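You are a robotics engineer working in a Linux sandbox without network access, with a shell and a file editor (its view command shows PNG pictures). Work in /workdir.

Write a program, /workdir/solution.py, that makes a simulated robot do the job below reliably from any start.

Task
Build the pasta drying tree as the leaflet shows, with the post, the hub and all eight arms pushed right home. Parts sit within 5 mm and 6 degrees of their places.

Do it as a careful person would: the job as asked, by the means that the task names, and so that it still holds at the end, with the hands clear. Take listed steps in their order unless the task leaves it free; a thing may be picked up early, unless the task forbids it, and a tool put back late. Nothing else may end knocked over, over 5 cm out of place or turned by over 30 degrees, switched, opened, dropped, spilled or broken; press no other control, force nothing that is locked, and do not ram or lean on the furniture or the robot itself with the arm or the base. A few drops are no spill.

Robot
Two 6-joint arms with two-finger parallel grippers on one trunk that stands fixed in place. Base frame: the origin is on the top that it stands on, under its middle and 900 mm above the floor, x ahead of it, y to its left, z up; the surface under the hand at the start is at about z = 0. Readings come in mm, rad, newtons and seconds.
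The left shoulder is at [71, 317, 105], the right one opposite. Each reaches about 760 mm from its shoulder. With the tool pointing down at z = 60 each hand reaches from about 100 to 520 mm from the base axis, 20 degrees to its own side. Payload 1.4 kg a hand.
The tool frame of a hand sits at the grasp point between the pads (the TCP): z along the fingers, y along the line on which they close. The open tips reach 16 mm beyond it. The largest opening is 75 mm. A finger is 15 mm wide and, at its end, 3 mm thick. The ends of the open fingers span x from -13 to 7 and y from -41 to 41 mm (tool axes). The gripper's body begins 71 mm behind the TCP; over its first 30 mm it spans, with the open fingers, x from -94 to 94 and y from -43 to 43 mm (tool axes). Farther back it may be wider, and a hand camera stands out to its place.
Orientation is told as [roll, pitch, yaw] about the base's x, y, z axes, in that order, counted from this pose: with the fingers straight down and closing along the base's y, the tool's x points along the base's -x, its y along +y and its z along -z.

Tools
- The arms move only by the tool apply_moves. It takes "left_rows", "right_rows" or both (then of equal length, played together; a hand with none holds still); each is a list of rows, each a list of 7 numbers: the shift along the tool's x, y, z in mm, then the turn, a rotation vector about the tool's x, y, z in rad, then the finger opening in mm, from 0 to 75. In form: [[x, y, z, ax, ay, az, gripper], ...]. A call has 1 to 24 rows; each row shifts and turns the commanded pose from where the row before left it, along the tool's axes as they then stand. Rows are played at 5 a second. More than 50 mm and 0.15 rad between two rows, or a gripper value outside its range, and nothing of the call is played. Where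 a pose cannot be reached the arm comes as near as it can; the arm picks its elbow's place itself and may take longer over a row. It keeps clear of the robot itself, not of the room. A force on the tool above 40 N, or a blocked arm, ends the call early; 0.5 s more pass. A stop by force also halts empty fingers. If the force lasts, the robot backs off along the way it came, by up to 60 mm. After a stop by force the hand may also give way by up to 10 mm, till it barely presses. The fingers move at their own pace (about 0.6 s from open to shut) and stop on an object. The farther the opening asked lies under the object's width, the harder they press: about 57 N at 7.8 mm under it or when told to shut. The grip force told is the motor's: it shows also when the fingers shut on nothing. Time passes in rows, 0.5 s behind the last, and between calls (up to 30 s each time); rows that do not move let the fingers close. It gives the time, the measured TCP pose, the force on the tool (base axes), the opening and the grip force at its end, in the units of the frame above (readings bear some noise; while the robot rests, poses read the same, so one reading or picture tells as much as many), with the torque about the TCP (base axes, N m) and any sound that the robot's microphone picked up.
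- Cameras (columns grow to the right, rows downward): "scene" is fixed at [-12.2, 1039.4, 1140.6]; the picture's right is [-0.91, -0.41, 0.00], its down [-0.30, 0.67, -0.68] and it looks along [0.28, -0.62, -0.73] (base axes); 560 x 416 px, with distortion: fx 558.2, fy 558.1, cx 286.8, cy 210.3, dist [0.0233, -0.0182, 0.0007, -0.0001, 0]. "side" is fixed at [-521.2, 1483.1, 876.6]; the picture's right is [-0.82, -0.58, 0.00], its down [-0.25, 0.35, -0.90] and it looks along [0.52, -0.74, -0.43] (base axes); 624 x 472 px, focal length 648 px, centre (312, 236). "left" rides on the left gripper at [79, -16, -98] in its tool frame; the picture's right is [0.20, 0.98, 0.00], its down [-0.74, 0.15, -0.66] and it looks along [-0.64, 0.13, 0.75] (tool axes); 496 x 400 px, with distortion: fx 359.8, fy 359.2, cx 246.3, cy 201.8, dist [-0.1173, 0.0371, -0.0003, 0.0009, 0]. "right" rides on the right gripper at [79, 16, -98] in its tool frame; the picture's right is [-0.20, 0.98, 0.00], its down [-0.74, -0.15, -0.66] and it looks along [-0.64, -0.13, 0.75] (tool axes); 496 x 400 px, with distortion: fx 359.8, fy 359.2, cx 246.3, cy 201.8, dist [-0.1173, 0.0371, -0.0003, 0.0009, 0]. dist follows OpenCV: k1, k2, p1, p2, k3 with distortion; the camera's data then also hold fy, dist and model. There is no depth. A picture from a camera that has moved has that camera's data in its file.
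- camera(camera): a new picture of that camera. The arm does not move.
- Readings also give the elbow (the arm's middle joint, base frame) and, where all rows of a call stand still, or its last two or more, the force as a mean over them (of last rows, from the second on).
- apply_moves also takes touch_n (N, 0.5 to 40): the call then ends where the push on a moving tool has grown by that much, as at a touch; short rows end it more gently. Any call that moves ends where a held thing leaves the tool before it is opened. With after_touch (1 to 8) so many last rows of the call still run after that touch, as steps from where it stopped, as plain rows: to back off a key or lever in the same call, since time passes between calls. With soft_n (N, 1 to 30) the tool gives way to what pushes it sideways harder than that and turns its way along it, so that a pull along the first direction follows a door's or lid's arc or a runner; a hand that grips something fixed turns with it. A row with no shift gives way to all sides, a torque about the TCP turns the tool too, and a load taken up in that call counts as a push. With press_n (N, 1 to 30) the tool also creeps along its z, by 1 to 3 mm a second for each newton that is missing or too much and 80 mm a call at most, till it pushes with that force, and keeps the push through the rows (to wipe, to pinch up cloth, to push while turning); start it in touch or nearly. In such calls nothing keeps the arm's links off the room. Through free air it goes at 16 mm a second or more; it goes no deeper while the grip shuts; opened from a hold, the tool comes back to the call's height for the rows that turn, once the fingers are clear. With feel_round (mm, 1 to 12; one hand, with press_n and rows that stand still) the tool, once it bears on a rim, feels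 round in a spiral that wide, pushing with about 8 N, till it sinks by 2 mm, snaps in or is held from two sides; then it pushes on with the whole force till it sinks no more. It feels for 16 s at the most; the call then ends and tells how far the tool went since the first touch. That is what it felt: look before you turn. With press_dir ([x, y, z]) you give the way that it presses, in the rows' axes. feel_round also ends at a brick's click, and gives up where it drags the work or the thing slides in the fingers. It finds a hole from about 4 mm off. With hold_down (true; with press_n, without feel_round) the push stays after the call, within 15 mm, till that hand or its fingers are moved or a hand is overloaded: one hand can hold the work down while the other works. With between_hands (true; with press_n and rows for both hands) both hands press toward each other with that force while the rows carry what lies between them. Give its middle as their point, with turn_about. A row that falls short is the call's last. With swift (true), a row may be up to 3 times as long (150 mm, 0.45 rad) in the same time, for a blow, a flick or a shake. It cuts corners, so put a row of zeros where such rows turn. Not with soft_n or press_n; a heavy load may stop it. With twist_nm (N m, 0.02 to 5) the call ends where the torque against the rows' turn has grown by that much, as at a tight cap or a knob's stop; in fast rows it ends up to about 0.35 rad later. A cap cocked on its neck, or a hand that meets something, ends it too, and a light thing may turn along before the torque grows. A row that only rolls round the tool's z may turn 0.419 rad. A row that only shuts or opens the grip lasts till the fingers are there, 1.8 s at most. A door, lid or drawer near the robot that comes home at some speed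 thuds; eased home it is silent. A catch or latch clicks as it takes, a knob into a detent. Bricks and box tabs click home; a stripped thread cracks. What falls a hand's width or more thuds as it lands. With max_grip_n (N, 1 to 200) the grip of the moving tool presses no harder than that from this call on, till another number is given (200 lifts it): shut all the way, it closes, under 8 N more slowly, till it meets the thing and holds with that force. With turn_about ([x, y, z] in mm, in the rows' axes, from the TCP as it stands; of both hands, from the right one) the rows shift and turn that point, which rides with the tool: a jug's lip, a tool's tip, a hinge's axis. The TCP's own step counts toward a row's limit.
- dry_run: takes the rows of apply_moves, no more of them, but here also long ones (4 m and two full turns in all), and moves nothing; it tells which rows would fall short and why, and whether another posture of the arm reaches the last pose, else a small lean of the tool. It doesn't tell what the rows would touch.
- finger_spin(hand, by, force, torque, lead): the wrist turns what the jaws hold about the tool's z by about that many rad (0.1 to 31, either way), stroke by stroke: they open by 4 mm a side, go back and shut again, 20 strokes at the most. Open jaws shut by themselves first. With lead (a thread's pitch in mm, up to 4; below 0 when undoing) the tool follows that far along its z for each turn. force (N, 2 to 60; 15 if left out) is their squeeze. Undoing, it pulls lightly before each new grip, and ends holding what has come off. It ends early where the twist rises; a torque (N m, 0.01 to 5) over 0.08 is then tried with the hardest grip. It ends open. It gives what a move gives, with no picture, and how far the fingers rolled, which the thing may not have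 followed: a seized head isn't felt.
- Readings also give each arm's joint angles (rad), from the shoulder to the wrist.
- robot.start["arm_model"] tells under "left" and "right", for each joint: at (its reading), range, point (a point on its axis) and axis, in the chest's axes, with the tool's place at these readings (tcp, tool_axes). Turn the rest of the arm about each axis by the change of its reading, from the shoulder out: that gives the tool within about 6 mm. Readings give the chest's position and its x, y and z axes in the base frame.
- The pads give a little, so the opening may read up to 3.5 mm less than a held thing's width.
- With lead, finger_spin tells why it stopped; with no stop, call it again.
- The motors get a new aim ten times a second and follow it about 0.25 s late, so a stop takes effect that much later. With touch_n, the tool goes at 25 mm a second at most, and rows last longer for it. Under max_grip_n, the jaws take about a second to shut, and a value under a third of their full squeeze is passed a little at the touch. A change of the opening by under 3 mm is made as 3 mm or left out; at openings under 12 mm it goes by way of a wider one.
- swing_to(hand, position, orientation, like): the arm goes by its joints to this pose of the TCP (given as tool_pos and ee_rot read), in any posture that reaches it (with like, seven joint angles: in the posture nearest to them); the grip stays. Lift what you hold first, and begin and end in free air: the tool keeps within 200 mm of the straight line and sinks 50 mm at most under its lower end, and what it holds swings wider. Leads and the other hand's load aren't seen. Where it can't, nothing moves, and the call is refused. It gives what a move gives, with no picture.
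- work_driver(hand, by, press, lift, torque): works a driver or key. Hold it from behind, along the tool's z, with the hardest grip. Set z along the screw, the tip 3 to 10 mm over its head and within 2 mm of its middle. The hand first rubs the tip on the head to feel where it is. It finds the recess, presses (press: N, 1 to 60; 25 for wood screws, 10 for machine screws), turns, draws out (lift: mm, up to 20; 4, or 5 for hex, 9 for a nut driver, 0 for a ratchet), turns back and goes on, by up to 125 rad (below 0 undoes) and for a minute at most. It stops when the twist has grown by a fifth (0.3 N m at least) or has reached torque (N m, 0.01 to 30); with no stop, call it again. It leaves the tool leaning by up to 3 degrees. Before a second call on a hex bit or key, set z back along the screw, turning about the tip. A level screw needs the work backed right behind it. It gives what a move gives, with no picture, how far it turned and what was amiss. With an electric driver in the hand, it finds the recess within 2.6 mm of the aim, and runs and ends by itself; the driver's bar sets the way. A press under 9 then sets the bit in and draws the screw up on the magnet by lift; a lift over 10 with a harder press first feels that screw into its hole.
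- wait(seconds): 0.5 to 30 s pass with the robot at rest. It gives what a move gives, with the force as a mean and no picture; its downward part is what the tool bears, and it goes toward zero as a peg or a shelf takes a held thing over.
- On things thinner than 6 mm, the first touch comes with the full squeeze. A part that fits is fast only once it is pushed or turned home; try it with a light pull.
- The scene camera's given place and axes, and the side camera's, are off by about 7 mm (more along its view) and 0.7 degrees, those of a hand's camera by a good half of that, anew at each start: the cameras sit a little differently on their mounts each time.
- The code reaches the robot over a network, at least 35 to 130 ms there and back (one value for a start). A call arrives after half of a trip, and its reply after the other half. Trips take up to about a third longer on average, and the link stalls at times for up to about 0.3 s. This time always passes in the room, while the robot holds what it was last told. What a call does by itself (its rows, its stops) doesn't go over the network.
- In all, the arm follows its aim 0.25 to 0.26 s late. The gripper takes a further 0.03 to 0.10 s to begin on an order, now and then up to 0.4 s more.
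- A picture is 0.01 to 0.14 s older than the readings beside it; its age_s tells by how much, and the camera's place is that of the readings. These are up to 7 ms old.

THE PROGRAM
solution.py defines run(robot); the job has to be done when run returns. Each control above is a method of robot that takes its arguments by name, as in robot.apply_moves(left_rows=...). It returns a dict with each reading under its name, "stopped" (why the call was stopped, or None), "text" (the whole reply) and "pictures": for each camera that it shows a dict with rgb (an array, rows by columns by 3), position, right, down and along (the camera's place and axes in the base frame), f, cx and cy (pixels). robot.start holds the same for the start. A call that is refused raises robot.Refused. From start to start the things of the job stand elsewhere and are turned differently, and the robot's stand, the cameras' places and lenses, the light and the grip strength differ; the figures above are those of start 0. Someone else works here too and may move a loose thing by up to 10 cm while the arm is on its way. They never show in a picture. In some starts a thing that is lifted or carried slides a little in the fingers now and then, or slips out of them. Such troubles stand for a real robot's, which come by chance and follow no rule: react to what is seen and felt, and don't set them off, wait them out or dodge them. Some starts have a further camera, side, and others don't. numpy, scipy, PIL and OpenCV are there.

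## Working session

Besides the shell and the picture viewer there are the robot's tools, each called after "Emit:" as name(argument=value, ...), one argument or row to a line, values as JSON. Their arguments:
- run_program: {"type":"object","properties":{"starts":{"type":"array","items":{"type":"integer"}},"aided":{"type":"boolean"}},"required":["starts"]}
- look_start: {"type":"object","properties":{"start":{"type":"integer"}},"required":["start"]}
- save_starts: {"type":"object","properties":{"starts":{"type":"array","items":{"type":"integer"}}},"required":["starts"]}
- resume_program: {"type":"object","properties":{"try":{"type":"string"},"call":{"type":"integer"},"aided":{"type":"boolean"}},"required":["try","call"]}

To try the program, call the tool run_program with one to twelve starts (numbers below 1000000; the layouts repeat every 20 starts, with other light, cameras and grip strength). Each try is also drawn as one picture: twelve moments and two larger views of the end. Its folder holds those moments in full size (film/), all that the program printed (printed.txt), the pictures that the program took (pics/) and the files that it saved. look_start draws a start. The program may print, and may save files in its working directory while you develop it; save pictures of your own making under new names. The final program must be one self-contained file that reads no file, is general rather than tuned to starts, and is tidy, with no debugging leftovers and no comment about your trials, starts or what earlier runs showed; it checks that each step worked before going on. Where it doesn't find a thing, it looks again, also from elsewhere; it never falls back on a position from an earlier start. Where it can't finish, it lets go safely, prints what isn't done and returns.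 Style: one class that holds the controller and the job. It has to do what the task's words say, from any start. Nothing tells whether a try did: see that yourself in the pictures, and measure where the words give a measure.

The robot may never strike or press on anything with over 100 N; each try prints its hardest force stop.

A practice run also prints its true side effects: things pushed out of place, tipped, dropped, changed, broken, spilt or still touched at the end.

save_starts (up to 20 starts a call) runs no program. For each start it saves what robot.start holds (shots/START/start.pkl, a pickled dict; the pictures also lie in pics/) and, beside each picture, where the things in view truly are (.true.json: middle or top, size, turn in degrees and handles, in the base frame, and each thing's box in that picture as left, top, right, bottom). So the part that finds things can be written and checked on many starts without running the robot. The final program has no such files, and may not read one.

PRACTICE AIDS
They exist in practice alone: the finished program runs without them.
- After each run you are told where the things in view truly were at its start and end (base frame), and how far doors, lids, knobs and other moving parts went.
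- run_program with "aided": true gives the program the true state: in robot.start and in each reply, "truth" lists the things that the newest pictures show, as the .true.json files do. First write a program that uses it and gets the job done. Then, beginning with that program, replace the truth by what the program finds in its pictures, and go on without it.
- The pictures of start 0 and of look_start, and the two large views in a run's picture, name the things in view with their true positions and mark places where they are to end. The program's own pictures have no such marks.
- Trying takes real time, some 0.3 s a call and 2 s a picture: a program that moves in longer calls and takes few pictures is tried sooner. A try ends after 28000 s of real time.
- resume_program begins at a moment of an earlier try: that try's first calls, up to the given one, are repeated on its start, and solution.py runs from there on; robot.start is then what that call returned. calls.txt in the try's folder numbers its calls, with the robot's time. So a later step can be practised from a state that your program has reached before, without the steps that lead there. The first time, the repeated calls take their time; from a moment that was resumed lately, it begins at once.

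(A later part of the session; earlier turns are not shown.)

```bash
cd /workdir; sed -n 420,890p solution.py
```

```text
        return shot.centre + shot.focal * np.stack([x * gain + 2 * p1 * x * y + p2 * (r + 2 * x * x),
                                                    y * gain + 2 * p2 * x * y + p1 * (r + 2 * y * y)], -1)

    @staticmethod
    def colours(shot, pixels):
        u, v = np.moveaxis(pixels.astype(np.float32), -1, 0)
        return cv2.remap(shot.image, u.copy(), v.copy(), cv2.INTER_LINEAR, borderMode=cv2.BORDER_REPLICATE)

    @staticmethod
    def likeness(kind, colours):
        """A measure that is higher on that kind of surface than around it."""
        red, green, blue = np.moveaxis(colours, -1, 0)
        if kind == 'wood':
            return 3 * (red - (green + blue) / 2) / (red + green + blue + 60)
        if kind == 'red':
            return 3 * (red - green) / (red + green + blue + 60)
        return -0.5 * np.log(colours.max(-1) + 30)

    @staticmethod
    def finger_solids(width):
        """Three convex pieces for each finger, and the gripper's body."""
        solids = [np.array([[x, side * (width / 2 + y), z] for x0, x1, y0, y1, z in FINGER[k:k + 2]
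                            for x, y in ((x0, y0), (x1, y0), (x1, y1), (x0, (y0 + y1) / 2 - 1.4))])
                  for side in (-1, 1) for k in range(3)]
        return solids + [np.vstack([square(1, z) * [54, 66, 1] - 40 * X for z in (-66, -90)])]

    @staticmethod
    def hull(points):
        """The outline of a convex solid in the camera's frame, as far as it is in front."""
        front, back = points[points[:, 2] >= 15], points[points[:, 2] < 15]
        if len(front) < 3:
            return None
        if len(back):
            a, b = (side[::1 + len(side) // 40] for side in (front, back))
            ways = b[:, None] - a
            front = np.vstack([front, *(a + ways * (15 - a[:, 2:]) / ways[..., 2:])])
        flat = (1000 * front[:, :2] / front[:, 2:]).astype(np.float32)
        return front[cv2.convexHull(flat, returnPoints=False)[:, 0]]

    @staticmethod
    def beyond(outline, points):
        """How far (rad) points are seen outside an outline."""
        sides = unit(np.cross(np.roll(outline, -1, 0), outline))
        return (unit(points) @ sides.T).max(1)

    @staticmethod
    def trace(outline, step):
        """Points along an outline, evenly spaced as seen, and the outline's direction there."""
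        ahead = np.roll(outline, -1, 0)
        lengths = norm(unit(ahead) - unit(outline), axis=1)
        ends = np.cumsum(lengths)
        at = np.arange(step / 2, ends[-1], step)
        k = np.searchsorted(ends, at)
        t = 1 - (ends[k] - at) / lengths[k]
        a, b = norm(outline[k], axis=1), norm(ahead[k], axis=1)
        t = t * a / (t * a + (1 - t) * b)
        return outline[k] + t[:, None] * (ahead - outline)[k], unit(ahead - outline)[k]

    def outlines(self, shot):
        """Outlines of the own fingers and of all parts and their holes, in the camera's frame."""
        arm = shot.arm
        view, found = inv(self.eye(arm)), []
        for k, solid in enumerate(self.finger_solids(arm.width)):
            kind = 'finger' if k in (0, 1, 3, 4) else 'mask'
            found.append((arm, kind, self.hull(carry(inv(self.mount(arm)), solid))))
        for part in self.known():
            T = view @ self.where(part)
            for kind, solid in KIT[part.kind].solids:
                behind = kind == 'red' and inv(T)[2, 3] < HOLE_LEVEL
                found.append((part, 'mask' if behind else kind, self.hull(carry(T, solid))))
            for face, rim in KIT[part.kind].holes:
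                face = T @ face
                if shot.holes and face[2, 3] > 40 and unit(face[:3, 3]) @ face[:3, 2] < -0.4:
                    found.append((part, 'hole', self.hull(carry(face, rim))))
        return [Rec(owner=owner, kind=kind, line=line) for owner, kind, line in found
                if line is not None and len(line) > 2]

    @staticmethod
    def screened(eye, points, balls):
        """Which points are hidden from the eye by spheres."""
        points, centres = points - eye, balls[:, :3] - eye
        ahead = unit(points) @ centres.T
        along = np.clip(ahead, 0, norm(points, axis=1)[:, None])
        return ((centres ** 2).sum(1) + along ** 2 - 2 * along * ahead < (balls[:, 3] + 1) ** 2).any(1)

    def in_view(self, shot, points):
        """Which points lie in the picture and not behind a robot arm."""
        pixels = self.pixels(shot, points)
        seen = (points[:, 2] > 20) & (pixels > 4).all(1) & (pixels < shot.size - 5).all(1)
        arm, other = shot.arm, self.other(shot.arm)
        balls = np.vstack(self.balls(arm, arm.q)[:2] + self.balls(other, other.q, other.width))
        seen[seen] = ~self.screened(0, points[seen], carry_balls(inv(self.eye(arm)), balls))
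        return seen

    def edges(self, shot, things):
        """Visible edge points of these things, each with how the state shifts it in the picture
        (flow) and across its edge (J)."""
        arm, outlines = shot.arm, self.outlines(shot)
        eye, eye_motion, edges = self.eye(arm), self.motion(arm), []
        eye_motion[:, arm.slots[MOUNT]] = screw(eye)
        for shape in outlines:
            if shape.kind == 'mask' or shape.owner not in things:
                continue
            points, ways = self.trace(shape.line, (2.5 if shape.kind == 'hole' else 4) / shot.f)
            seen = self.in_view(shot, points)
            for other in outlines:
                if other is not shape and seen.any() and self.may_hide(other, shape):
                    margin = 5 if other.owner is arm and shape.owner is not arm else 2.5
                    seen[seen] = self.beyond(other.line, points[seen]) > margin / shot.f
            if not seen.any():
                continue
            points, ways = points[seen], ways[seen]
            pixels = self.pixels(shot, points)
            slopes = np.stack([(self.pixels(shot, points + 0.01 * a) - pixels) / 0.01 for a in (X, Y, Z)], -1)
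            normals = unit(np.einsum('nij,nj->ni', slopes, ways))[:, ::-1] * [1, -1]
            push, levers = slopes @ eye[:3, :3].T, carry(eye, points)[:, None]
            flow = np.dstack([push, np.cross(levers, push)]) @ (self.motion(shape.owner) - eye_motion)
            J, bias = np.einsum('ni,nij->nj', normals, flow), shape.kind in ('wood', 'red')
            J[:, arm.slots[BIAS]] = bias
            noise = np.hypot(0.3, (0.4 if shape.kind == 'hole' else 0.12) * shot.f / points[:, 2])
            edges.append(Rec(owner=shape.owner, kind=shape.kind, normals=normals, flow=flow, J=J,
                             noise=noise, pixels=pixels + normals * bias * arm.errors[BIAS]))
        return edges

    @staticmethod
    def may_hide(other, shape):
        """Whether an edge is of no use where it overlaps this other outline."""
        if other.kind == 'hole':
            return False
        if shape.kind == 'finger':
            return other.owner is shape.owner
        if shape.kind in ('hole', 'red'):
            under = other.owner.kind == 'foot' or other.owner.kind == 'post' and shape.owner.parent
            return other.owner is not shape.owner and not under
        return True

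    def profiles(self, shot, edge, reach):
        """Colours across an edge at half-pixel steps, and how like an edge each step is."""
        steps = np.arange(-2 * reach - 5, 2 * reach + 6) / 2
        across = edge.pixels[:, None] + steps[:, None] * edge.normals[:, None]
        aside = (edge.normals[:, ::-1] * [1, -1])[:, None]
        colours = sum(self.colours(shot, across + k * aside) for k in (-1, 0, 1)) / 3
        like = self.likeness(edge.kind, colours)
        return colours, like[:, 3:-7] - like[:, 7:-3]

    def locate_edge(self, shot, edge, reach):
        """Sets how far out each point's edge is in the picture, and whether there is one."""
        colours, response = self.profiles(shot, edge, reach)
        steps = np.arange(-2 * reach, 2 * reach + 1) / 2
        best = (response * np.exp(-0.5 * (steps / reach) ** 2)).argmax(1)
        rows = np.arange(len(best))
        window = colours[rows[:, None], best[:, None] + np.arange(11)]
        inner, outer = window[:, :2].mean(1), window[:, -2:].mean(1)
        change = inner - outer
        share = np.einsum('nkc,nc->nk', window[:, 2:-2] - outer[:, None], change)
        share /= (change ** 2).sum(1)[:, None] + 1e-6
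        edge.offset = steps[best] - 1.75 + 0.5 * share.clip(-0.1, 1.1).sum(1)
        found = (response[rows, best] > 0.09) & (norm(change, axis=1) > 22)
        edge.found = found & (sum(np.roll(found, k) for k in range(-3, 4)) >= 6)
        edge.wooden = (self.likeness('wood', colours[:, [0, -1]]) > 0.16).all(1)
        middle = colours[:, 2 * reach + 1:2 * reach + 10]
        edge.pale = np.where(edge.found, (edge.offset < 0) & (outer.sum(1) > inner.sum(1)),
                             norm(middle[:, 4:] - middle[:, :-4], axis=-1).max(1) > 22)

    def lock_on(self, shot, edges):
        """The likeliest change of state that lays uncertain edges on those of the picture.
        It is sought by random draws, on the picture blurred less and less."""
        J, flow, pixels, normals = gather(edges, 'J', 'flow', 'pixels', 'normals')
        values, vectors = np.linalg.eigh(self.cov)
        root = vectors * np.sqrt(values.clip(0))
        ways = root @ np.linalg.svd(J @ root, full_matrices=False)[2][:8].T
        spread, mean, scatter = norm(J @ ways, axis=1).max(), np.zeros(ways.shape[1]), 1.4
        if spread < 2:
            return np.zeros(self.size)
        kinds, layer = np.unique([edge.kind for edge in edges for _ in edge.J], return_inverse=True)
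        few = slice(None, None, 1 + len(J) // 400)
        moves, pixels, normals, layer = (a[few] for a in (flow @ ways, pixels, normals, layer))
        likes = [self.likeness(kind, shot.image) for kind in kinds]
        for blur in np.geomspace(max(spread / 2.5, 1.5), 1.2, int(3 + np.log2(spread))):
            down, right = np.gradient([cv2.GaussianBlur(like, (0, 0), blur) for like in likes], axis=(1, 2))
            draws = mean + np.dot(self.rng.normal(size=(1500, len(mean))), scatter)
            draws[0] = mean
            u, v = np.rint(pixels + np.tensordot(draws, moves, (1, 2))).clip(0, shot.size - 1).astype(int).T
            at = layer[:, None], v, u
            response = -2.5 * blur * (right[at] * normals[:, :1] + down[at] * normals[:, 1:])
            score = few.step * response.clip(0, 0.25).sum(0) - 0.15 * (draws ** 2).sum(1)
            elite = draws[np.argsort(-score)[:30]]
            mean, scatter = elite[0], np.linalg.cholesky(np.cov(elite.T) + 1e-4 * np.eye(len(mean))).T
        return ways @ mean

    def align(self, shot, things, search):
        """Moves the state until the things' edges match. Gives the edges, the new covariance
        and the surprise: the square of how many spreads the state had to move."""
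        total, cov, surprise = np.zeros(self.size), self.cov, 0
        edges = self.edges(shot, things)
        if search and edges:
            total = self.lock_on(shot, edges)
            self.nudge(total)
        for reach in (9, 6, 4, 3, 3):
            edges = self.edges(shot, things)
            if not edges:
                break
            for edge in edges:
                self.locate_edge(shot, edge, reach)
            J, offset, noise = gather(edges, 'J', 'offset', 'noise')
            trust = np.concatenate([edge.found / (3 + edge.found.sum() / 25) for edge in edges])
            member = np.repeat(np.eye(len(edges)), [len(edge.J) for edge in edges], 0)
            # Each outline may also seem too fat or thin as a whole, the post's most: its faces glare.
            fatness = np.array([1.2 if edge.owner is self.post else 0.33 for edge in edges])
            step = np.zeros(self.size)
            for width in np.geomspace(reach / 2, max(0.7, reach / 6), 3):
                weight = trust / (noise * (1 + ((offset - J @ step) / np.hypot(width, noise)) ** 2)) ** 2
                shared = member * weight[:, None]
                gain = J.T * weight - (J.T @ shared / (shared.sum(0) + fatness ** -2)) @ shared.T
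                info = gain @ J
                cov = np.linalg.solve(np.eye(self.size) + self.cov @ info, self.cov)
                step = cov @ (gain @ offset + info @ total) - total
            self.nudge(step)
            total += step
            surprise = total @ gain @ (offset - J @ step)
        return edges, (cov + cov.T) / 2, surprise

    def snapshot(self):
        return self.cov.copy(), [arm.errors for arm in self.arms], [part.T for part in self.parts]

    def restore(self, snapshot):
        self.cov = snapshot[0].copy()
        for arm, errors in zip(self.arms, snapshot[1]):
            arm.errors = errors
        for part, T in zip(self.parts, snapshot[2]):
            part.T = T

    def fit(self, shot, things, search=True, strict=False):
        """Updates the filter from a picture. Gives the things that it confirms and refutes."""
        before, things, refuted = self.snapshot(), list(things), []
        while True:
            edges, cov, shot.surprise = self.align(shot, things, search)
            support = np.array([self.support(thing, edges, strict) for thing in things])
            bad = support < (0.8 if strict else 0.55)
            if not bad.any() and shot.surprise < 80:
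                self.cov = cov
                if shot.surprise > 30:  # the arm is less well known than was thought
                    self.cov[shot.arm.slots, shot.arm.slots] += 0.01 * ARM_ERRORS ** 2
                return [thing for thing, share in zip(things, support) if share > 0], refuted
            if not bad.any() or (support > 0.8).sum() < 2:  # the fit as a whole is in doubt
                bad = np.arange(len(things)) == np.nan_to_num(support, nan=2).argmin()
            refuted += [thing for thing, out in zip(things, bad) if out]
            things = [thing for thing in things if thing not in refuted]
            self.restore(before)

    @staticmethod
    def support(thing, edges, strict):
        """The share of a thing's outline that is there, leaving out wood seen against wood or
        paled by glare. A bar's sides fit anywhere along it, so its ends count apart."""
        hits, counts = np.zeros(2), np.zeros(2)
        for edge in (edge for edge in edges if edge.owner is thing):
            hit = edge.found & (abs(edge.offset) < 0.8 + edge.noise)
            counted = hit | ~(edge.wooden | edge.pale & (not strict)) & (edge.kind == 'wood')
            end = abs(edge.J[:, thing.slots[2]]) > 0.25 if thing.kind in ('post', 'rod') else hit
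            hits += hit.sum(), (edge.found & (abs(edge.offset) < 2.5) & end).sum()
            counts += counted.sum(), (counted & end).sum()
        if counts[0] < (30 if strict else 12):
            return np.nan
        if hits[1] < 2 and (strict or counts[1] > 5):
            return 0
        return hits[0] / counts[0]

    def best_pose(self, shot, part, poses):
        """Of poses with the same outline, takes the one whose holes the picture shows best."""
        scores = []
        for part.T in poses:
            rims = [self.profiles(shot, edge, 2)[1].max(1).clip(0, 0.25)
                    for edge in self.edges(shot, [part]) if edge.kind == 'hole']
            scores.append(np.concatenate(rims + [np.zeros(10)]).mean())
        part.T = poses[np.argmax(scores)]
        return max(scores) - min(scores)

    def top_view(self, shot, level, kind):
        """The picture laid flat at a height, 2 mm a cell: +1 on that kind of surface, -1 on
        its ground, 0 where it is hidden or shows a known part. Also gives the place of cell (0, 0)."""
        grid = np.stack(np.broadcast_arrays(np.arange(40, 700, 2.0), np.arange(-560, 900, 2.0)[:, None],
                                            level), -1)
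        points = carry(inv(self.eye(shot.arm)), grid)
        coarse = points[1::3, 1::3]
        free = self.in_view(shot, coarse.reshape(-1, 3)).reshape(coarse.shape[:2])
        free = np.pad(np.kron(free, np.ones((3, 3), bool)), (0, 2))[:len(grid), :grid.shape[1]]
        for shape in self.outlines(shot):
            if shape.kind != 'hole':
                free[free] = self.beyond(shape.line, points[free]) > 3 / shot.f
        colours = self.colours(shot, self.pixels(shot, points))
        like = self.likeness(kind, colours)
        if kind == 'wood':
            green = -self.likeness('red', colours)
            flat = free * (np.clip(10 * like - 0.5, 0, 1) - np.clip(15 * green - 0.6, 0, 1))
        else:
            flat = free * np.clip(10 * like - 5.5, -1, 1)
        x, y, w, h = cv2.boundingRect(free.astype(np.uint8))
        return flat[y:y + max(h, 1), x:x + max(w, 1)].astype(np.float32), grid[y, x]

    def spot_round(self, shot, level, kind, radius):
        """The best guess, if any, for the middle of a disc at this height."""
        flat, corner = self.top_view(shot, level, kind)
        r = 2 * np.hypot(*np.mgrid[-60:61, -60:61]) / radius
        core, rim = (cv2.filter2D(flat, -1, mask / mask.sum(), borderType=cv2.BORDER_CONSTANT)
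                     for mask in (r < 0.9, (r > 1.1) & (r < 1.1 + 16 / radius)))
        score = (core - rim) * (core > 0.55) * (rim < -0.35)
        row, column = np.unravel_index(score.argmax(), score.shape)
        return [corner + [2 * column, 2 * row, 0]] if score.max() > 0 else []

    def spot_bars(self, shot, level, length, width):
        """Guesses for the poses of bars that lie at this height, best first."""
        flat, corner = self.top_view(shot, level, 'wood')
        size, middle = int(np.hypot(*flat.shape)) + 60, (np.array(flat.shape[::-1]) - 1) / 2
        guesses = []
        for yaw in np.arange(0, pi, radians(2.5)):
            back = 1.0 * spin(Z, yaw)[:2, :3]
            back[:, 2] = middle - back[:, :2].sum(1) * size / 2
            turned = cv2.warpAffine(flat, back, (size, size), flags=cv2.INTER_LINEAR | cv2.WARP_INVERSE_MAP)
            strip, tip = cv2.blur(turned, (length // 4 * 2 - 1, 3)), cv2.blur(turned, (5, 3))
            aside, ahead = int(0.4 * width + 2), length // 4 + 3
            flanks = -np.maximum(np.roll(strip, aside, 0), np.roll(strip, -aside, 0))
            ends = sum(np.roll(tip, k * (ahead - 7), 1) - np.roll(tip, k * ahead, 1) for k in (-1, 1))
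            score = (np.minimum(strip, flanks) + 0.1 * ends) * (ends > 1) * (flanks > 0.3) * (strip > 0.45)
            for row, column in np.argwhere((score > 0) & (score == cv2.dilate(score, np.ones((15, 41))))):
                centre = corner + np.r_[2 * back @ [column, row, 1], 0]
                guesses.append((score[row, column], shift(centre) @ spin(Z, yaw) @ spin(Y, pi / 2)))
        best = []
        for _, T in sorted(guesses, key=lambda guess: -guess[0]):
            if all(norm(carry(inv(other), [T[:3, 3]])[0] / [99, 20, length / 2]) > 1 for other in best):
                best.append(T)
        return best

    def discover(self, shot):
        """Searches a picture for the parts whose place isn't known."""
        for kind in KIT:
            missing = [part for part in self.parts if part.kind == kind and part.T is None]
            if not missing:
                continue
            if kind == 'foot':
                guesses = [shift(p - 20 * Z) for p in self.spot_round(shot, BOARD + 20, 'wood', 80)]
            elif kind == 'hub':
                guesses = [shift(p - KNOB_LEVEL * Z)
                           for p in self.spot_round(shot, BOARD + KNOB_LEVEL, 'red', 15)]
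            else:
                guesses = self.spot_bars(shot, BOARD + 12, *((260, 24) if kind == 'post' else (170, 12)))
            for T in guesses:
                if missing and self.adopt(shot, missing[0], T):
                    missing.pop(0)

    def adopt(self, shot, part, T):
        """Tries a guess for a part that lies loose, and keeps it if the picture bears it out."""
        before = self.snapshot()
        height, tilt = (0.5, 0.15) if part.kind == 'foot' else (6, 2)
        self.put(part, None, T, 0, 0)
        self.loosen(part, [25, 25, height], [tilt, tilt, 8], about=pose(T[:3, :3].T))
        shot.holes = False
        good = part in self.fit(shot, [part], search=False, strict=True)[0]
        shot.holes = True
        if good and part.kind in ('foot', 'hub'):
            period = pi / 2 if part.kind == 'foot' else pi / 4
            good = self.best_pose(shot, part, part.T @ spin(Z, np.arange(-8, 8) / 16 * period)) > 0.03
            good = good and part in self.fit(shot, [part], search=False)[0]
        if not good:
            self.restore(before)
        return good

    def root(self, part):
        """The lowest part of those that are joined with this one."""
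        return self.root(part.parent) if part.parent in self.parts else part

    def family(self, root):
        return [part for part in self.known() if self.root(part) is root]

    def shake(self, part, mm):
        """Allows for a part having slid in the fingers, on the board or in its seat."""
        if part.parent in self.arms:
            scale, frame = ([1, 0.05, 1], [0.15, 1.2, 0.15]), inv(part.T)
        elif part.parent is None:
            scale, frame = ([1, 1, 0.02], [0.02, 0.02, 0.5]), pose(self.where(part)[:3, :3].T)
        else:
            scale, frame = ([0.05, 0.05, 1], [0.25, 0.25, 0.4]), shift(KIT[part.kind].lead * Z)
        self.loosen(part, *mm * np.array(scale), frame)

    def forget(self, part):
        part.last, part.T, part.parent, part.absent = self.where(part)[:3, 3], None, None, 0

    def snap(self, arm):
        return self.shot(arm, self.robot.camera(camera=arm.name)['pictures'][arm.name])

    def refit(self, shot, root, refuted, seen):
        """Seeks refuted parts close by, with those they are joined to. Gives the parts it confirms."""
        family, before = self.family(root), self.snapshot()
        sizes = (5, 12) if root.parent or len(family) > 1 else (6,)
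        if len(family) > 1 and not any(part in seen for part in family):
            sizes += (45,)  # the whole tree may have been moved
        for mm in sizes:
            for part in family:
                self.shake(part, mm if part is root else min(mm, 12) / (1 if part in refuted and mm < 45 else 5))
            found = self.fit(shot, family)[0]
            if any(part in found for part in refuted) and (mm < 45 or len(found) > 1):
                return found
            self.restore(before)
        return []

    def wanted(self, part):
        return self.job is not None and part is self.job.part

    def match(self, shot, part):
        """How well a bar's outline matches the picture, and whether one of its ends does."""
        counts = np.zeros(4)
        for edge in self.edges(shot, [part]):
            self.locate_edge(shot, edge, 3)
            hit, end = edge.found & (abs(edge.offset) < 2.5), abs(edge.J[:, part.slots[2]]) > 0.25
            counts += hit.sum(), (~(hit | edge.wooden | edge.pale)).sum(), (hit & end).sum(), end.sum()
        return counts @ [1, -0.5, 1, 0], counts[2] >= max(3, counts[3] / 2)

    def slid(self, shot, part):
        """How far a bar has slid along itself. Its sides don't show that, so its ends are sought."""
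        seated = part.parent in self.parts
        unsure = np.trace(self.doubt(part, part.parent, Z)) > 1 if seated else self.wanted(part)
        if part is self.hub or not unsure:
            return 0
        start, (score, ended) = part.T, self.match(shot, part)
        scores, reach = {0: score + 25}, 0 if ended else 24 if seated else 99
        for way in range(-reach, reach, 3):
            part.T = start @ shift(way * Z)
            score, ended = self.match(shot, part)
            if abs(way) > 3 and (ended or part.parent is None):
                scores[way] = score + 15 * ended - abs(way) / 20
        part.T = start
        return max(scores, key=scores.get)

    def look(self, arm):
        """Takes a picture, updates all that it shows, and gives the parts that it confirms.
        A part that isn't where it was is sought close by; a loose one is else forgotten."""
        shot, before, eye = self.snap(arm), self.snapshot(), self.eye(arm)
        # From afar one rod in a rack is easily taken for the next.
        things = [part for part in self.known() if part.kind != 'rod' or part.parent
                  or norm((self.where(part) - eye)[:3, 3]) < 450]
        seen, refuted = self.fit(shot, things)
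        ways = [self.slid(shot, part) for part in things]
        if any(ways):
            self.restore(before)
            for part, way in zip(things, ways):
                part.T = part.T @ shift(way * Z)
                self.loosen(part, 6 * bool(way) * Z, 0)
            before = self.snapshot()
            seen, refuted = self.fit(shot, things)
        if len(refuted) > 1:  # more likely the camera is off than that all these have moved
            after = self.snapshot()
            self.restore(before)
            self.cov[arm.slots[DRIFT], arm.slots[DRIFT]] += radians(0.6) ** 2
            found, missed = self.fit(shot, things)
            if len(found) > len(seen):
                seen, refuted = found, missed
            else:
                self.restore(after)
        for root in [part for part in self.parts if part in map(self.root, refuted)]:
            seen += self.refit(shot, root, refuted, seen)
        for part in self.known():
            part.absent = 0 if part in seen else part.absent + (part in refuted)
            if part.absent > (not self.wanted(part)) and part.parent is None and self.family(part) == [part]:
                self.forget(part)
        missing = [part for part in self.parts if part.T is None]
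        self.discover(shot)
        return seen + [part for part in missing if part.T is not None]
    # ---------------------------------------------------------------- planning

    @staticmethod
    def hand_balls(arm, width):
        side = -1 if arm.name == 'left' else 1
```

```bash
cd /workdir; sed -n 890,1360p solution.py
```

```text
        side = -1 if arm.name == 'left' else 1
        balls = [beads([-44, 0, -180], [-44, 0, -110], 31), [[86, 17 * side, -106, 17]],
                 beads([-10, 3 * side, -118], [70, 15 * side, -108], 8)]
        balls += [beads([-78, y, -86], [-8, y, -86], 19) for y in (-27, 0, 27)]
        carriage = max(13, 31 - width / 2)  # a shut finger's carriage stands out on the far side
        finger = np.vstack([[[0, 1.5, 11, 5.5], [1, 2.5, 2, 6], [-11, 2, 2, 5.5], [-1, 4, -10, 8],
                             [-20, 3, -10, 7], [-4, 7, -24, 11], [-29, 5, -24, 10]],
                            beads([-46, 9, -43], [-6, 11, -43], 13),
                            beads([-72, carriage, -63], [-6, carriage, -60], 15)])
        return np.vstack(balls + [(finger + [0, width / 2, 0, 0]) * [1, s, 1, 1] for s in (-1, 1)])

    def balls(self, arm, q, width=None):
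        """Spheres round the base, upper arm, forearm, wrist and hand. The hand is as it is now,
        with what it holds, or else empty and open by this width."""
        frames = self.frames(arm, q)
        hand = self.hand_balls(arm, arm.width if width is None else width)
        if arm.held and width is None:
            hand = np.vstack([hand, carry_balls(arm.held.T, KIT[arm.held.kind].balls)])
        return [carry_balls(T, balls) for T, balls in zip(frames[:4] + frames[6:], arm.balls + [hand])]

    @staticmethod
    def between(balls, others):
        """Smallest gap between two sets of spheres."""
        a, b = balls[..., :3], others[..., :3]
        squares = (a * a).sum(-1)[..., None] + (b * b).sum(-1)[..., None, :] - 2 * a @ b.swapaxes(-1, -2)
        return (np.sqrt(squares.clip(0)) - balls[..., 3:] - others[..., None, :, 3]).min((-1, -2))

    def part_gap(self, balls, ignore=()):
        """Smallest gap between spheres and the parts that no hand holds."""
        gap = np.full(balls.shape[:-2], 99.0)
        for part in self.known():
            if part not in ignore and part.parent not in self.arms:
                x, y, z = np.moveaxis(carry(inv(self.where(part)), balls[..., :3]), -1, 0)
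                for radius, z0, z1 in KIT[part.kind].hull:
                    out, over = np.hypot(x, y) - radius, np.maximum(z0 - z, z - z1)
                    apart = np.hypot(out.clip(0), over.clip(0)) + np.maximum(out, over).clip(None, 0)
                    gap = np.minimum(gap, (apart - balls[..., 3]).min(-1))
        return gap

    def room_gap(self, balls):
        """Smallest gap to the board, the robot's mast and mounting plates, the leaflet that leans
        back at the far side of the bench area and the clutter round that area."""
        x, y, z, radius = np.moveaxis(balls, -1, 0)
        (_, y0), (x1, y1) = self.bench
        sides = np.maximum.reduce([np.minimum(y - y0, y1 - y), z - 200, 180 - x])
        slope = np.minimum.reduce([0.85 * (x1 - x) + 0.52 * z, y - y0 - 150, y1 - 150 - y])
        front = np.maximum.reduce([x1 - x, z - 280, slope])
        mast = np.hypot((x - 20).clip(0), y) - 50
        x2, y2, _ = self.left.links[0][:3, 3]
        plates = np.maximum(abs(x - x2) - 40, 0.7 * (abs(abs(y) - y2) + z) - 105)
        board = np.where(radius < 7.5, z + 10, z) - BOARD
        return (np.minimum.reduce([sides, front, mast, plates, board]) - radius).min(-1)

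    def clearance(self, arm, q, ignore=(), width=None, alone=False, extra=()):
        """Smallest gap between the arm at q and anything else, extra spheres included."""
        base, upper, *outer = self.balls(arm, q, width=width)
        moving = np.concatenate(outer, -2)
        whole = np.concatenate([upper + [0, 0, 0, 8], moving], -2)  # the elbow's place is least sure
        gaps = [self.room_gap(moving), self.part_gap(whole, ignore),
                self.between(np.concatenate(outer[1:], -2), np.concatenate([base, upper], -2)) - 12]
        if len(extra):
            gaps.append(self.between(whole, extra))
        if not alone:
            other = self.other(arm)
            gaps.append(self.between(moving, np.vstack(self.balls(other, other.q))) - 10)
        return np.minimum.reduce(gaps)

    def other(self, arm):
        return self.left if arm is self.right else self.right

    def margin(self, arm, tools, **options):
        """For rows of tool poses: the least slack or clearance."""
        q = self.aim(arm, tools.reshape(-1, *tools.shape[-3:]))
        room = self.slack(arm, q).min(-1)
        near = np.flatnonzero(room > 0)
        for k in np.array_split(near, 1 + len(near) * q.shape[1] // 150) if len(near) else ():
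            room[k] = np.minimum(room[k], self.clearance(arm, q[k], **options).min(-1))
        return room.reshape(tools.shape[:-3])

    def elbow_room(self, arm, tools):
        """Room between a hand, at these tool poses and drawn back from them, and the other arm when parked."""
        other, hand = self.other(arm), self.hand_balls(arm, 46)
        elbow = np.vstack(self.balls(other, other.parking, 75)[1:3])
        return self.between(carry_balls(tools, np.vstack([hand, hand - [0, 0, 35, 0]])), elbow) - 15

    def route(self, arm, goal):
        """Waypoints of a clear way to these joint angles, or None. It grows a random tree from
        either end, and asks for less room the longer it takes."""
        def clearance(q):
            return np.minimum.reduce([self.clearance(arm, q)]
                                     + [norm((q - bar) * LEVERS, axis=1) / 2 - 20 for bar in arm.barred])

        ends = np.array([arm.goal, goal])
        room, slack, wanted = clearance(ends), min(self.slack(arm, ends).min(), 6), 22

        def clear(a, b):
            q = np.linspace(a, b, int(norm((b - a) * LEVERS) / 14) + 2)
            away = norm((q[:, None] - ends) * LEVERS, axis=-1)
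            return (self.slack(arm, q).min() > slack - 1e-6
                    and (clearance(q) > np.minimum((room - 2 + away / 12).min(1), wanted)).all())

        trees = [[[end]] for end in ends]
        path = list(ends) if clear(*ends) else None
        for k in range(0 if path else 1500):
            wanted = max(22 - k / 40, 13)
            target = ends[0] + self.rng.random() * (goal - ends[0])
            target += self.rng.normal(size=6) * self.rng.uniform(0.1, 0.3 + k / 500)
            target = target.clip(arm.limits[0] + 0.07, arm.limits[1] - 0.07)
            grown, facing = (min(tree, key=lambda branch: norm((branch[-1] - target) * LEVERS))
                             for tree in (trees[k % 2], trees[1 - k % 2]))
            way = target - grown[-1]
            node = grown[-1] + way * min(1, self.rng.uniform(30, 220) / norm(way * LEVERS))
            if clear(grown[-1], node):
                trees[k % 2].append(grown + [node])
                if clear(node, facing[-1]):
                    path = (grown + [node] + facing[::-1])[::-1 if k % 2 else 1]
                    break
        if path is None:
            return None
        short = [0]
        while short[-1] < len(path) - 1:
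            short.append(next(k for k in range(len(path) - 1, short[-1], -1)
                              if k == short[-1] + 1 or clear(path[short[-1]], path[k])))
        return np.array([path[k] for k in short[1:]])

    def viewpoints(self, arm, points, distance, dislike, extra):
        """Joint angles from which the camera sees these points, best first: along a line of sight
        that the function dislike rates low."""
        point = np.mean(points, 0)
        heading = np.arctan2(*(point - arm.links[0][:3, 3])[1::-1])
        yaw, pitch, roll, column, row, far = self.rng.uniform(
            [-2.4, -0.6, -2.2, -0.3, -0.4, 0.8], [2.4, 2.0, 2.2, 0.3, 0.05, 1.6], (30000, 6)).T
        eyes = spin(Z, heading + yaw) @ spin(Y, -pitch) @ DOWN @ spin(Z, roll) @ self.mount(arm)
        rays = np.einsum('nij,nj->ni', eyes[:, :3, :3], unit(np.c_[column, row, np.ones(len(row))]))
        eyes[:, :3, 3] = point - distance * far[:, None] * rays
        q = self.aim(arm, eyes @ inv(self.mount(arm)))
        easy = (self.slack(arm, q) > 9) & (abs(q[:, 4]) < radians(67))
        q, eyes, rays, far = (a[easy] for a in (q, eyes, rays, far))
        seen = carry(inv(eyes), points).reshape(-1, 3)
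        hidden = (abs(seen[:, :2]) > seen[:, 2:] * [0.66, 0.52]).any(1)
        for solid in self.finger_solids(arm.width):
            hidden |= self.beyond(self.hull(carry(inv(self.mount(arm)), solid)), seen) < 0.03
        hidden = hidden.reshape(len(q), len(points))
        cost = dislike(rays) + abs(far - 1) + norm((q - arm.q) * LEVERS, axis=1) / 3000
        order, other = np.argsort(cost + 2 * hidden.mean(1)), self.other(arm)
        screens = np.vstack(self.balls(other, other.q, other.width))
        clear = []
        for k in range(0, len(order), 100):
            batch = order[k:k + 100]
            clear += list(batch[self.clearance(arm, q[batch], extra=extra) > 22])
            if len(clear) > 40:
                break
        for k in clear:
            hidden[k] |= self.screened(eyes[k, :3, 3], points, screens)
        return q[sorted(clear, key=lambda k: cost[k] + 2 * hidden[k].mean())]

    # ---------------------------------------------------------------- moving

    def play(self, arm, path):
        """Sends joint commands as rows. Where the robot would meet itself, it notes that instead."""
        for k in range(0, len(path), 24):
            tools = self.chain(arm, np.vstack([arm.sent, path[k:k + 24]]))[6]
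            steps = untwist(inv(tools[:-1]) @ tools[1:])
            rows = {arm.name + '_rows': np.c_[steps, np.full(len(steps), arm.grip)].tolist()}
            short = abs(steps).max() > 1e-6 and re.search(r'short: row (\d+)', self.robot.dry_run(**rows)['text'])
            if short:
                arm.goal = arm.sent - arm.trim
                arm.barred.append(path[k + int(short[1]) - 1])
                raise RuntimeError(f'the {arm.name} arm cannot go that way')
            reply = self.robot.apply_moves(**rows)
            arm.sent = path[k:k + 24][-1]
            self.note(reply)
            if reply['stopped'] or any('out of reach' in key for key in reply):
                arm.sent, arm.goal, arm.trim = arm.q, arm.q, np.zeros(6)
                raise RuntimeError(f"the move was stopped: {reply['stopped'] or 'out of reach'}")

    def follow(self, arm, waypoints, pace, rest=1):
        """Moves through joint waypoints at about pace mm a row."""
        arm.goal = waypoints[-1]
        nodes = np.vstack([arm.sent, np.clip(waypoints + arm.trim, *arm.limits + [[0.004], [-0.004]])])
        fine = np.vstack([nodes[:1]] + [np.linspace(a, b, 21)[1:] for a, b in zip(nodes, nodes[1:])])
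        tools = self.chain(arm, fine)[6]
        steps = untwist(inv(tools[:-1]) @ tools[1:])
        length = np.cumsum(np.maximum(norm(steps[:, :3], axis=1), 230 * norm(steps[:, 3:], axis=1)) + 1e-6)
        count = int(length[-1] / pace) + 1
        at = np.r_[np.arange(1, count + 1) / count, np.ones(rest)] * length[-1]
        self.play(arm, np.array([np.interp(at, np.r_[0, length], column) for column in fine.T]).T)

    def travel(self, arm, goal):
        """Tries ways to these joint angles till the robot accepts one, and tells whether it did."""
        arm.barred = []
        for tries in range(6):
            barred = any(norm((goal - bar) * LEVERS) < 20 for bar in arm.barred)
            waypoints = None if barred or self.slack(arm, goal) < 0 else self.route(arm, goal)
            if waypoints is None:
                break
            arm.trim = np.zeros(6)
            try:
                self.follow(arm, waypoints, 28, rest=2)
                return True
            except RuntimeError:
                if len(arm.barred) == tries:
                    raise
        return False

    def go(self, arm, *goals):
        """Goes to the first of these joint angles to which there is a clear way."""
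        if not any(self.travel(arm, goal) for goal in goals):
            raise RuntimeError(f'there is no clear way for the {arm.name} arm')
        if arm.held:
            self.shake(arm.held, 1.5)

    def straight(self, arm, T):
        """Joint waypoints of the straight line to the tool pose T."""
        start = self.frames(arm, arm.goal)[6]
        q = self.aim(arm, start @ twist(np.linspace(0, 1, 9)[1:, None] * untwist(inv(start) @ T)))
        if self.slack(arm, q).min() < 0:
            raise RuntimeError(f'the {arm.name} arm is at a joint limit')
        return q

    def slide(self, arm, T, pace=12.0):
        self.follow(arm, self.straight(arm, T), pace)

    def servo(self, arm, T, gain=0.6):
        """A short, slow move. Friction leaves the joints off their goals, so a share of the last
        miss is added to the commands."""
        arm.trim = arm.trim + gain * (arm.goal - arm.q)
        self.slide(arm, T, 4)

    def fingers(self, arm, opening):
        arm.grip = float(opening)
        self.play(arm, np.tile(arm.sent, (4, 1)))

    def view(self, arm, points, distance, dislike, extra=()):
        """Looks at some points from a good place. Gives the parts that the picture confirms."""
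        if arm.grip < 70:
            self.fingers(arm, 75)
        goals = self.viewpoints(arm, np.asarray(points, float), distance, dislike, extra)
        if not len(goals):
            return []
        self.go(arm, *goals[:9:3])
        return self.look(arm)

    def park(self, arm):
        if norm(arm.goal - arm.parking) > 0.01:
            self.go(arm, arm.parking)

    # ---------------------------------------------------------------- finding the parts

    def scan(self, arm, patches):
        """Looks down on patches of the bench, as long as some part is missing."""
        if arm.held:
            return
        for x, y in patches:
            if len(self.known()) < len(self.parts):
                points = [[x + dx, y + dy, 20] for dx in (-150, -70, 0, 70, 150) for dy in (-55, 0, 55)]
                self.view(arm, points, 310, lambda rays: np.arccos(-rays[:, 2]))
        self.park(arm)

    def rise(self):
        """Learns from the own fingers how each camera sits, and lifts both hands off the bench."""
        for arm in self.arms:
            self.fit(self.shot(arm, self.robot.start['pictures'][arm.name]), [arm])
            self.follow(arm, np.array([arm.q - [0, 0.6, 0, 0, 0, 0]]), 25)

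    def survey(self):
        """Finds the parts, and with them the errors of both arms."""
        self.scan(self.left, [(375, y) for y in (540, 420, 300, 180)])
        self.scan(self.right, [(375, y) for y in (230, 110, -10, -130)])
        self.search()

    def measure_bench(self):
        """The area that is free of clutter ends a hand's width beyond the rods' places."""
        for rod in self.rods:
            if rod.T is not None and rod.parent is None:
                rod.origin = self.where(rod)
        spots = np.array([rod.origin[:3, 3] for rod in self.rods if rod.origin is not None])
        if len(spots) > 4:
            self.bench = np.array([[0, spots[:, 1].min() - 115],
                                   [np.median(spots[:, 0]) + ROD_HALF + 30, spots[:, 1].max() + 115]])

    @staticmethod
    def racked(T):
        """Whether a loose rod with this pose lies in a rack."""
        return T[2, 3] > BOARD + 11

    def search(self):
        """Looks for missing parts round their last places, then all over, from new places each time."""
        for part in self.parts:
            if part.T is None and part.last is not None:
                arm = min(self.arms, key=lambda arm: (bool(arm.held), norm(arm.links[0][:3, 3] - part.last)))
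                self.scan(arm, [(min(part.last[0], 400), part.last[1] + dy) for dy in (0, -90, 90)])
        for x in (400, 280):
            aside = self.rng.uniform(-50, 50)
            self.scan(self.left, [(x, y + aside) for y in range(600, 150, -110)])
            self.scan(self.right, [(x, y + aside) for y in range(-170, 280, 110)])

    def require(self, *parts):
        """Makes sure that the places of these parts are known."""
        if any(part.T is None for part in parts):
            self.search()
        for part in parts:
            if part.T is None:
                raise RuntimeError(f'the {part.kind} is not to be seen')

    # ---------------------------------------------------------------- choosing what comes next

    def make_places(self):
        """Where parts belong, with the leaflet's step. A place has several seats that look the
        same. The hub's holes don't tell how its socket is turned, so it has a row for each case."""
        turns = spin(Z, np.arange(8) * pi / 4)
        places = [('post', self.foot, 2, turns[None, ::2] @ shift((FOOT_HEIGHT + SHOULDER) * Z)),
                  ('hub', self.post, 3, np.array([turns[::2], turns[1::2]]) @ shift(SHOULDER * Z))]
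        rolls = spin(Z, radians([[180 + turn for turn in sorted(range(-120, 121, 12), key=abs)]]))
        places += [('rod', self.hub, 4 + k % 2, T @ shift((ROD_HALF - HOLE_DEPTH) * Z) @ rolls)
                   for k, T in enumerate(HOLE_FRAMES)]
        return [Rec(kind=kind, base=base, step=step, seats=seats, part=None, home=False, pushes=0,
                    trust=np.ones(2)) for kind, base, step, seats in places]

    def turns(self, part):
        """Renamings of a loose part's axes that leave it looking the same. Bars get their x up."""
        if part.kind == 'hub':
            return spin(Z, np.arange(8) * pi / 4)
        roll = upward(self.where(part))
        return spin(Z, roll - wrap(roll, pi / 2) * (part.kind == 'post')) @ spin(X, np.array([0, pi]))

    def rods_by(self, step, but=None):
        """Spheres round the rods that will be in the hub by the end of a step."""
        seats = [place.seats[0, 0] for place in self.places[2:] if place.step <= step and place is not but]
        return carry_balls(self.where(self.hub) @ np.array(seats), KIT['rod'].balls).reshape(-1, 4) if seats else ()

    def grasp_pose(self, part, grips):
        """Tool poses for grips on a part, raised where the fingertips would touch the ground."""
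        tools = self.where(part) @ grips
        ground = min(BOARD, self.where(part)[2, 3] - 6) + 1.5
        tips = carry(tools, square(1, 16) * [6.5, KIT[part.kind].opening / 2, 1])[..., 2].min(-1)
        return shift((ground - tips).clip(0)[..., None] * Z) @ tools

    def pick_room(self, arm, part, step):
        """Room for taking a loose part up, for each of its turns and grips. Grasps that are like
        one that has failed come last."""
        kit, turns = KIT[part.kind], self.turns(part)
        tools = self.grasp_pose(part, turns[:, None] @ kit.grips)
        loose = [other for other in self.known() if other.parent is None and other.kind == 'rod']
        room = self.margin(arm, np.stack([tools, tools @ shift(-70 * Z), shift(60 * Z) @ tools], -3),
                           ignore=loose + [part], width=kit.opening, alone=True, extra=self.rods_by(step))
        hand = self.hand_balls(arm, kit.opening)
        hands = carry_balls(tools, hand)
        close = np.minimum(self.part_gap(hands, [part]), self.part_gap(hands[..., hand[:, 2] < -70, :]) - 8)
        if part.kind == 'rod' and self.racked(self.where(part)):
            close = np.minimum(close, self.between(hands, carry_balls(self.where(part) @ turns[0], RACK_RAILS)))
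        room = np.minimum(room, 15 * close)
        if part.kind == 'post':  # held far from its middle, it may sag in the fingers
            room = np.minimum(room, 400 / (abs(kit.grips[:, 2, 3]) + 1))
        for T in self.shunned:
            like = norm((tools - T)[..., :3, :] * [50, 50, 50, 1], axis=(-1, -2)) < 25
            room[like] = np.minimum(room[like], 3 + room[like] / 10)
        return room

    def seat_room(self, arm, place, seats, grips):
        """Room for putting a part in and drawing the hand back, for these seats and grips."""
        kit, seats = KIT[place.kind], self.where(place.base) @ seats
        stops = [seats @ shift(out * Z) @ grips for out in (-kit.give, max(kit.depth + 14, 0.6 * kit.hover))]
        room = self.margin(arm, np.stack(stops + [seats @ grips @ shift(-35 * Z)], -3), width=kit.width + 22,
                           ignore=[place.part, place.base if place.kind == 'hub' else None], alone=True,
                           extra=self.rods_by(place.step, place))
        if place.kind == 'rod':  # close to its own shoulder, the other hand can hardly watch
            apart = norm((seats - self.other(arm).links[0])[..., :2, 3], axis=-1)
            room = np.minimum(room, (apart / 2 - 110).clip(2))
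        return room

    def grip_rooms(self, place):
        """Room for putting a part into a place, for each hand and grip."""
        grips = KIT[place.kind].grips[:, None, None]
        return np.array([self.seat_room(arm, place, place.seats, grips) for arm in self.arms]).max(3).min(2)

    def choose(self):
        """The next job in the leaflet's order, for the part nearest to the tree. All rods are
        matched with holes, arms and grips at once, so that none is left without room."""
        first = min((place for place in self.places if not place.part), key=lambda place: place.step)
        places = [place for place in self.places if place.kind == first.kind and not place.part]
        if any(part.T is None for part in self.parts if part.kind == first.kind):
            self.search()
        self.require(first.base)
        self.measure_bench()
        parts = [part for part in self.known() if part.kind == first.kind and part.parent is None]
        if not parts:
            raise RuntimeError(f'there is no {first.kind} to be seen')
        parts.sort(key=lambda part: norm((self.where(part) - self.where(self.foot))[:3, 3]))
        grips = KIT[first.kind].grips
        picks = {step: np.array([[self.pick_room(arm, part, 0 if (part, step) == (parts[0], first.step) else step)
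                                  for arm in self.arms] for part in parts])
                 for step in {place.step for place in places}}
        rooms = []
        for place in places:
            pick, seat = picks[place.step], self.grip_rooms(place)[:, None]
            room = np.minimum(pick, seat) + 0.1 * np.minimum(pick + seat, 60)
            rooms.append(np.minimum(room, 3 + (room - 3) * place.trust[:, None, None]))
        best = np.max(rooms, (2, 3, 4))
        matched = list(zip(*linear_sum_assignment(np.exp(-best.clip(-50) / 5))))
        stand, astray = self.places[0], norm((self.where(self.foot) - WORKPLACE)[:2, 3]) > 25
        if stand.home and stand.pushes < 4 and astray and min(best[pair] for pair in matched) < 7:
            stand.pushes += 1
            return self.choose_again(stand)  # which draws the tree back to the workplace
        pairs = [(i, k) for i, k in np.argwhere(best > 3) if places[i].step == first.step]
        if pairs:
            i, k = min(pairs, key=lambda pair: (pair not in matched, pair[1], -best[pair]))
            place, part, room = places[i], parts[k], rooms[i][k]
        else:  # the part is first laid down somewhere else
            place, part, room = first, parts[0], picks[first.step][0]
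        if room.max() < 3:
            self.forget(part)  # so that it is looked at afresh
            raise RuntimeError(f'no hand can take the {part.kind} up')
        side, turn, grip = np.unravel_index(room.argmax(), room.shape)
        self.attach(part, None, self.turns(part)[turn])
        return Rec(part=part, place=place, arm=self.arms[side], grip=grips[grip], seat=None, setbacks=0,
                   detour=not pairs, again=False)

    def choose_again(self, place):
        """The job of pushing a part home that stands out of its seat."""
        part, kit, hand = place.part, KIT[place.kind], self.hand_balls(self.left, 46)
        grips = kit.grips[self.between(carry_balls(kit.grips, hand[hand[:, 2] < -70]), kit.balls) > 7]
        tools = self.where(place.base) @ place.seats[0] @ grips[:, None]
        rooms = np.array([np.minimum(self.seat_room(arm, place, place.seats[0], grips[:, None]),
                                     self.elbow_room(arm, tools)) for arm in self.arms])
        if rooms.max() < 3:
            raise RuntimeError(f'no hand can get at the {part.kind} to push it home')
        side, grip, seat = np.unravel_index(rooms.argmax(), rooms.shape)
        self.attach(part, place.base, spin(Z, untwist(inv(part.T) @ place.seats[0, seat])[5]))
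        place.home = False
        return Rec(part=part, place=place, arm=self.arms[side], grip=grips[grip], seat=place.seats[0, seat],
                   setbacks=0, detour=False, again=True)

    # ---------------------------------------------------------------- picking

    def reach(self, arm, part, grip, opening):
        """Brings the open fingers round a part, looking twice on the way that it is still there."""
        start, away = self.where(part), 35 if part.parent else 70
        self.park(self.other(arm))
        self.fingers(arm, opening)
        self.go(arm, self.aim(arm, self.grasp_pose(part, grip) @ shift(-away * Z)))
        for back in (0.4 * away, 4):
            self.look(arm)
            if part.T is None or norm((self.where(part) - start)[:3] * [60, 60, 60, 1]) > 22:
                raise RuntimeError(f'the {part.kind} has been moved')
            self.slide(arm, self.grasp_pose(part, grip) @ shift(-back * Z), 10)
        self.servo(arm, self.grasp_pose(part, grip))

    def pick(self, job):
        """Takes the job's part, and lifts a loose one."""
        arm, part, kit, loose = job.arm, job.part, KIT[job.part.kind], job.part.parent is None
        self.reach(arm, part, job.grip, kit.opening if loose else kit.width + 22)
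        if loose:
            part.origin, job.grasp = self.where(part), self.where(arm)
        self.take(job)
        if loose:
            self.slide(arm, shift(60 * Z) @ self.where(arm))
            self.shake(part, 1)
            self.look(arm)

    def take(self, job):
        """Shuts the fingers, which bring the part into their middle plane."""
        arm, part, opening = job.arm, job.part, job.arm.grip
        self.fingers(arm, 0)
        if abs(arm.width - KIT[part.kind].width + 1) > 3:
            self.shunned.append(self.where(arm))
            self.fingers(arm, opening)
            self.slide(arm, self.where(arm) @ shift(-50 * Z))
            self.shake(part, 3)
            self.look(arm)
            raise RuntimeError(f'the fingers missed the {part.kind}')
```

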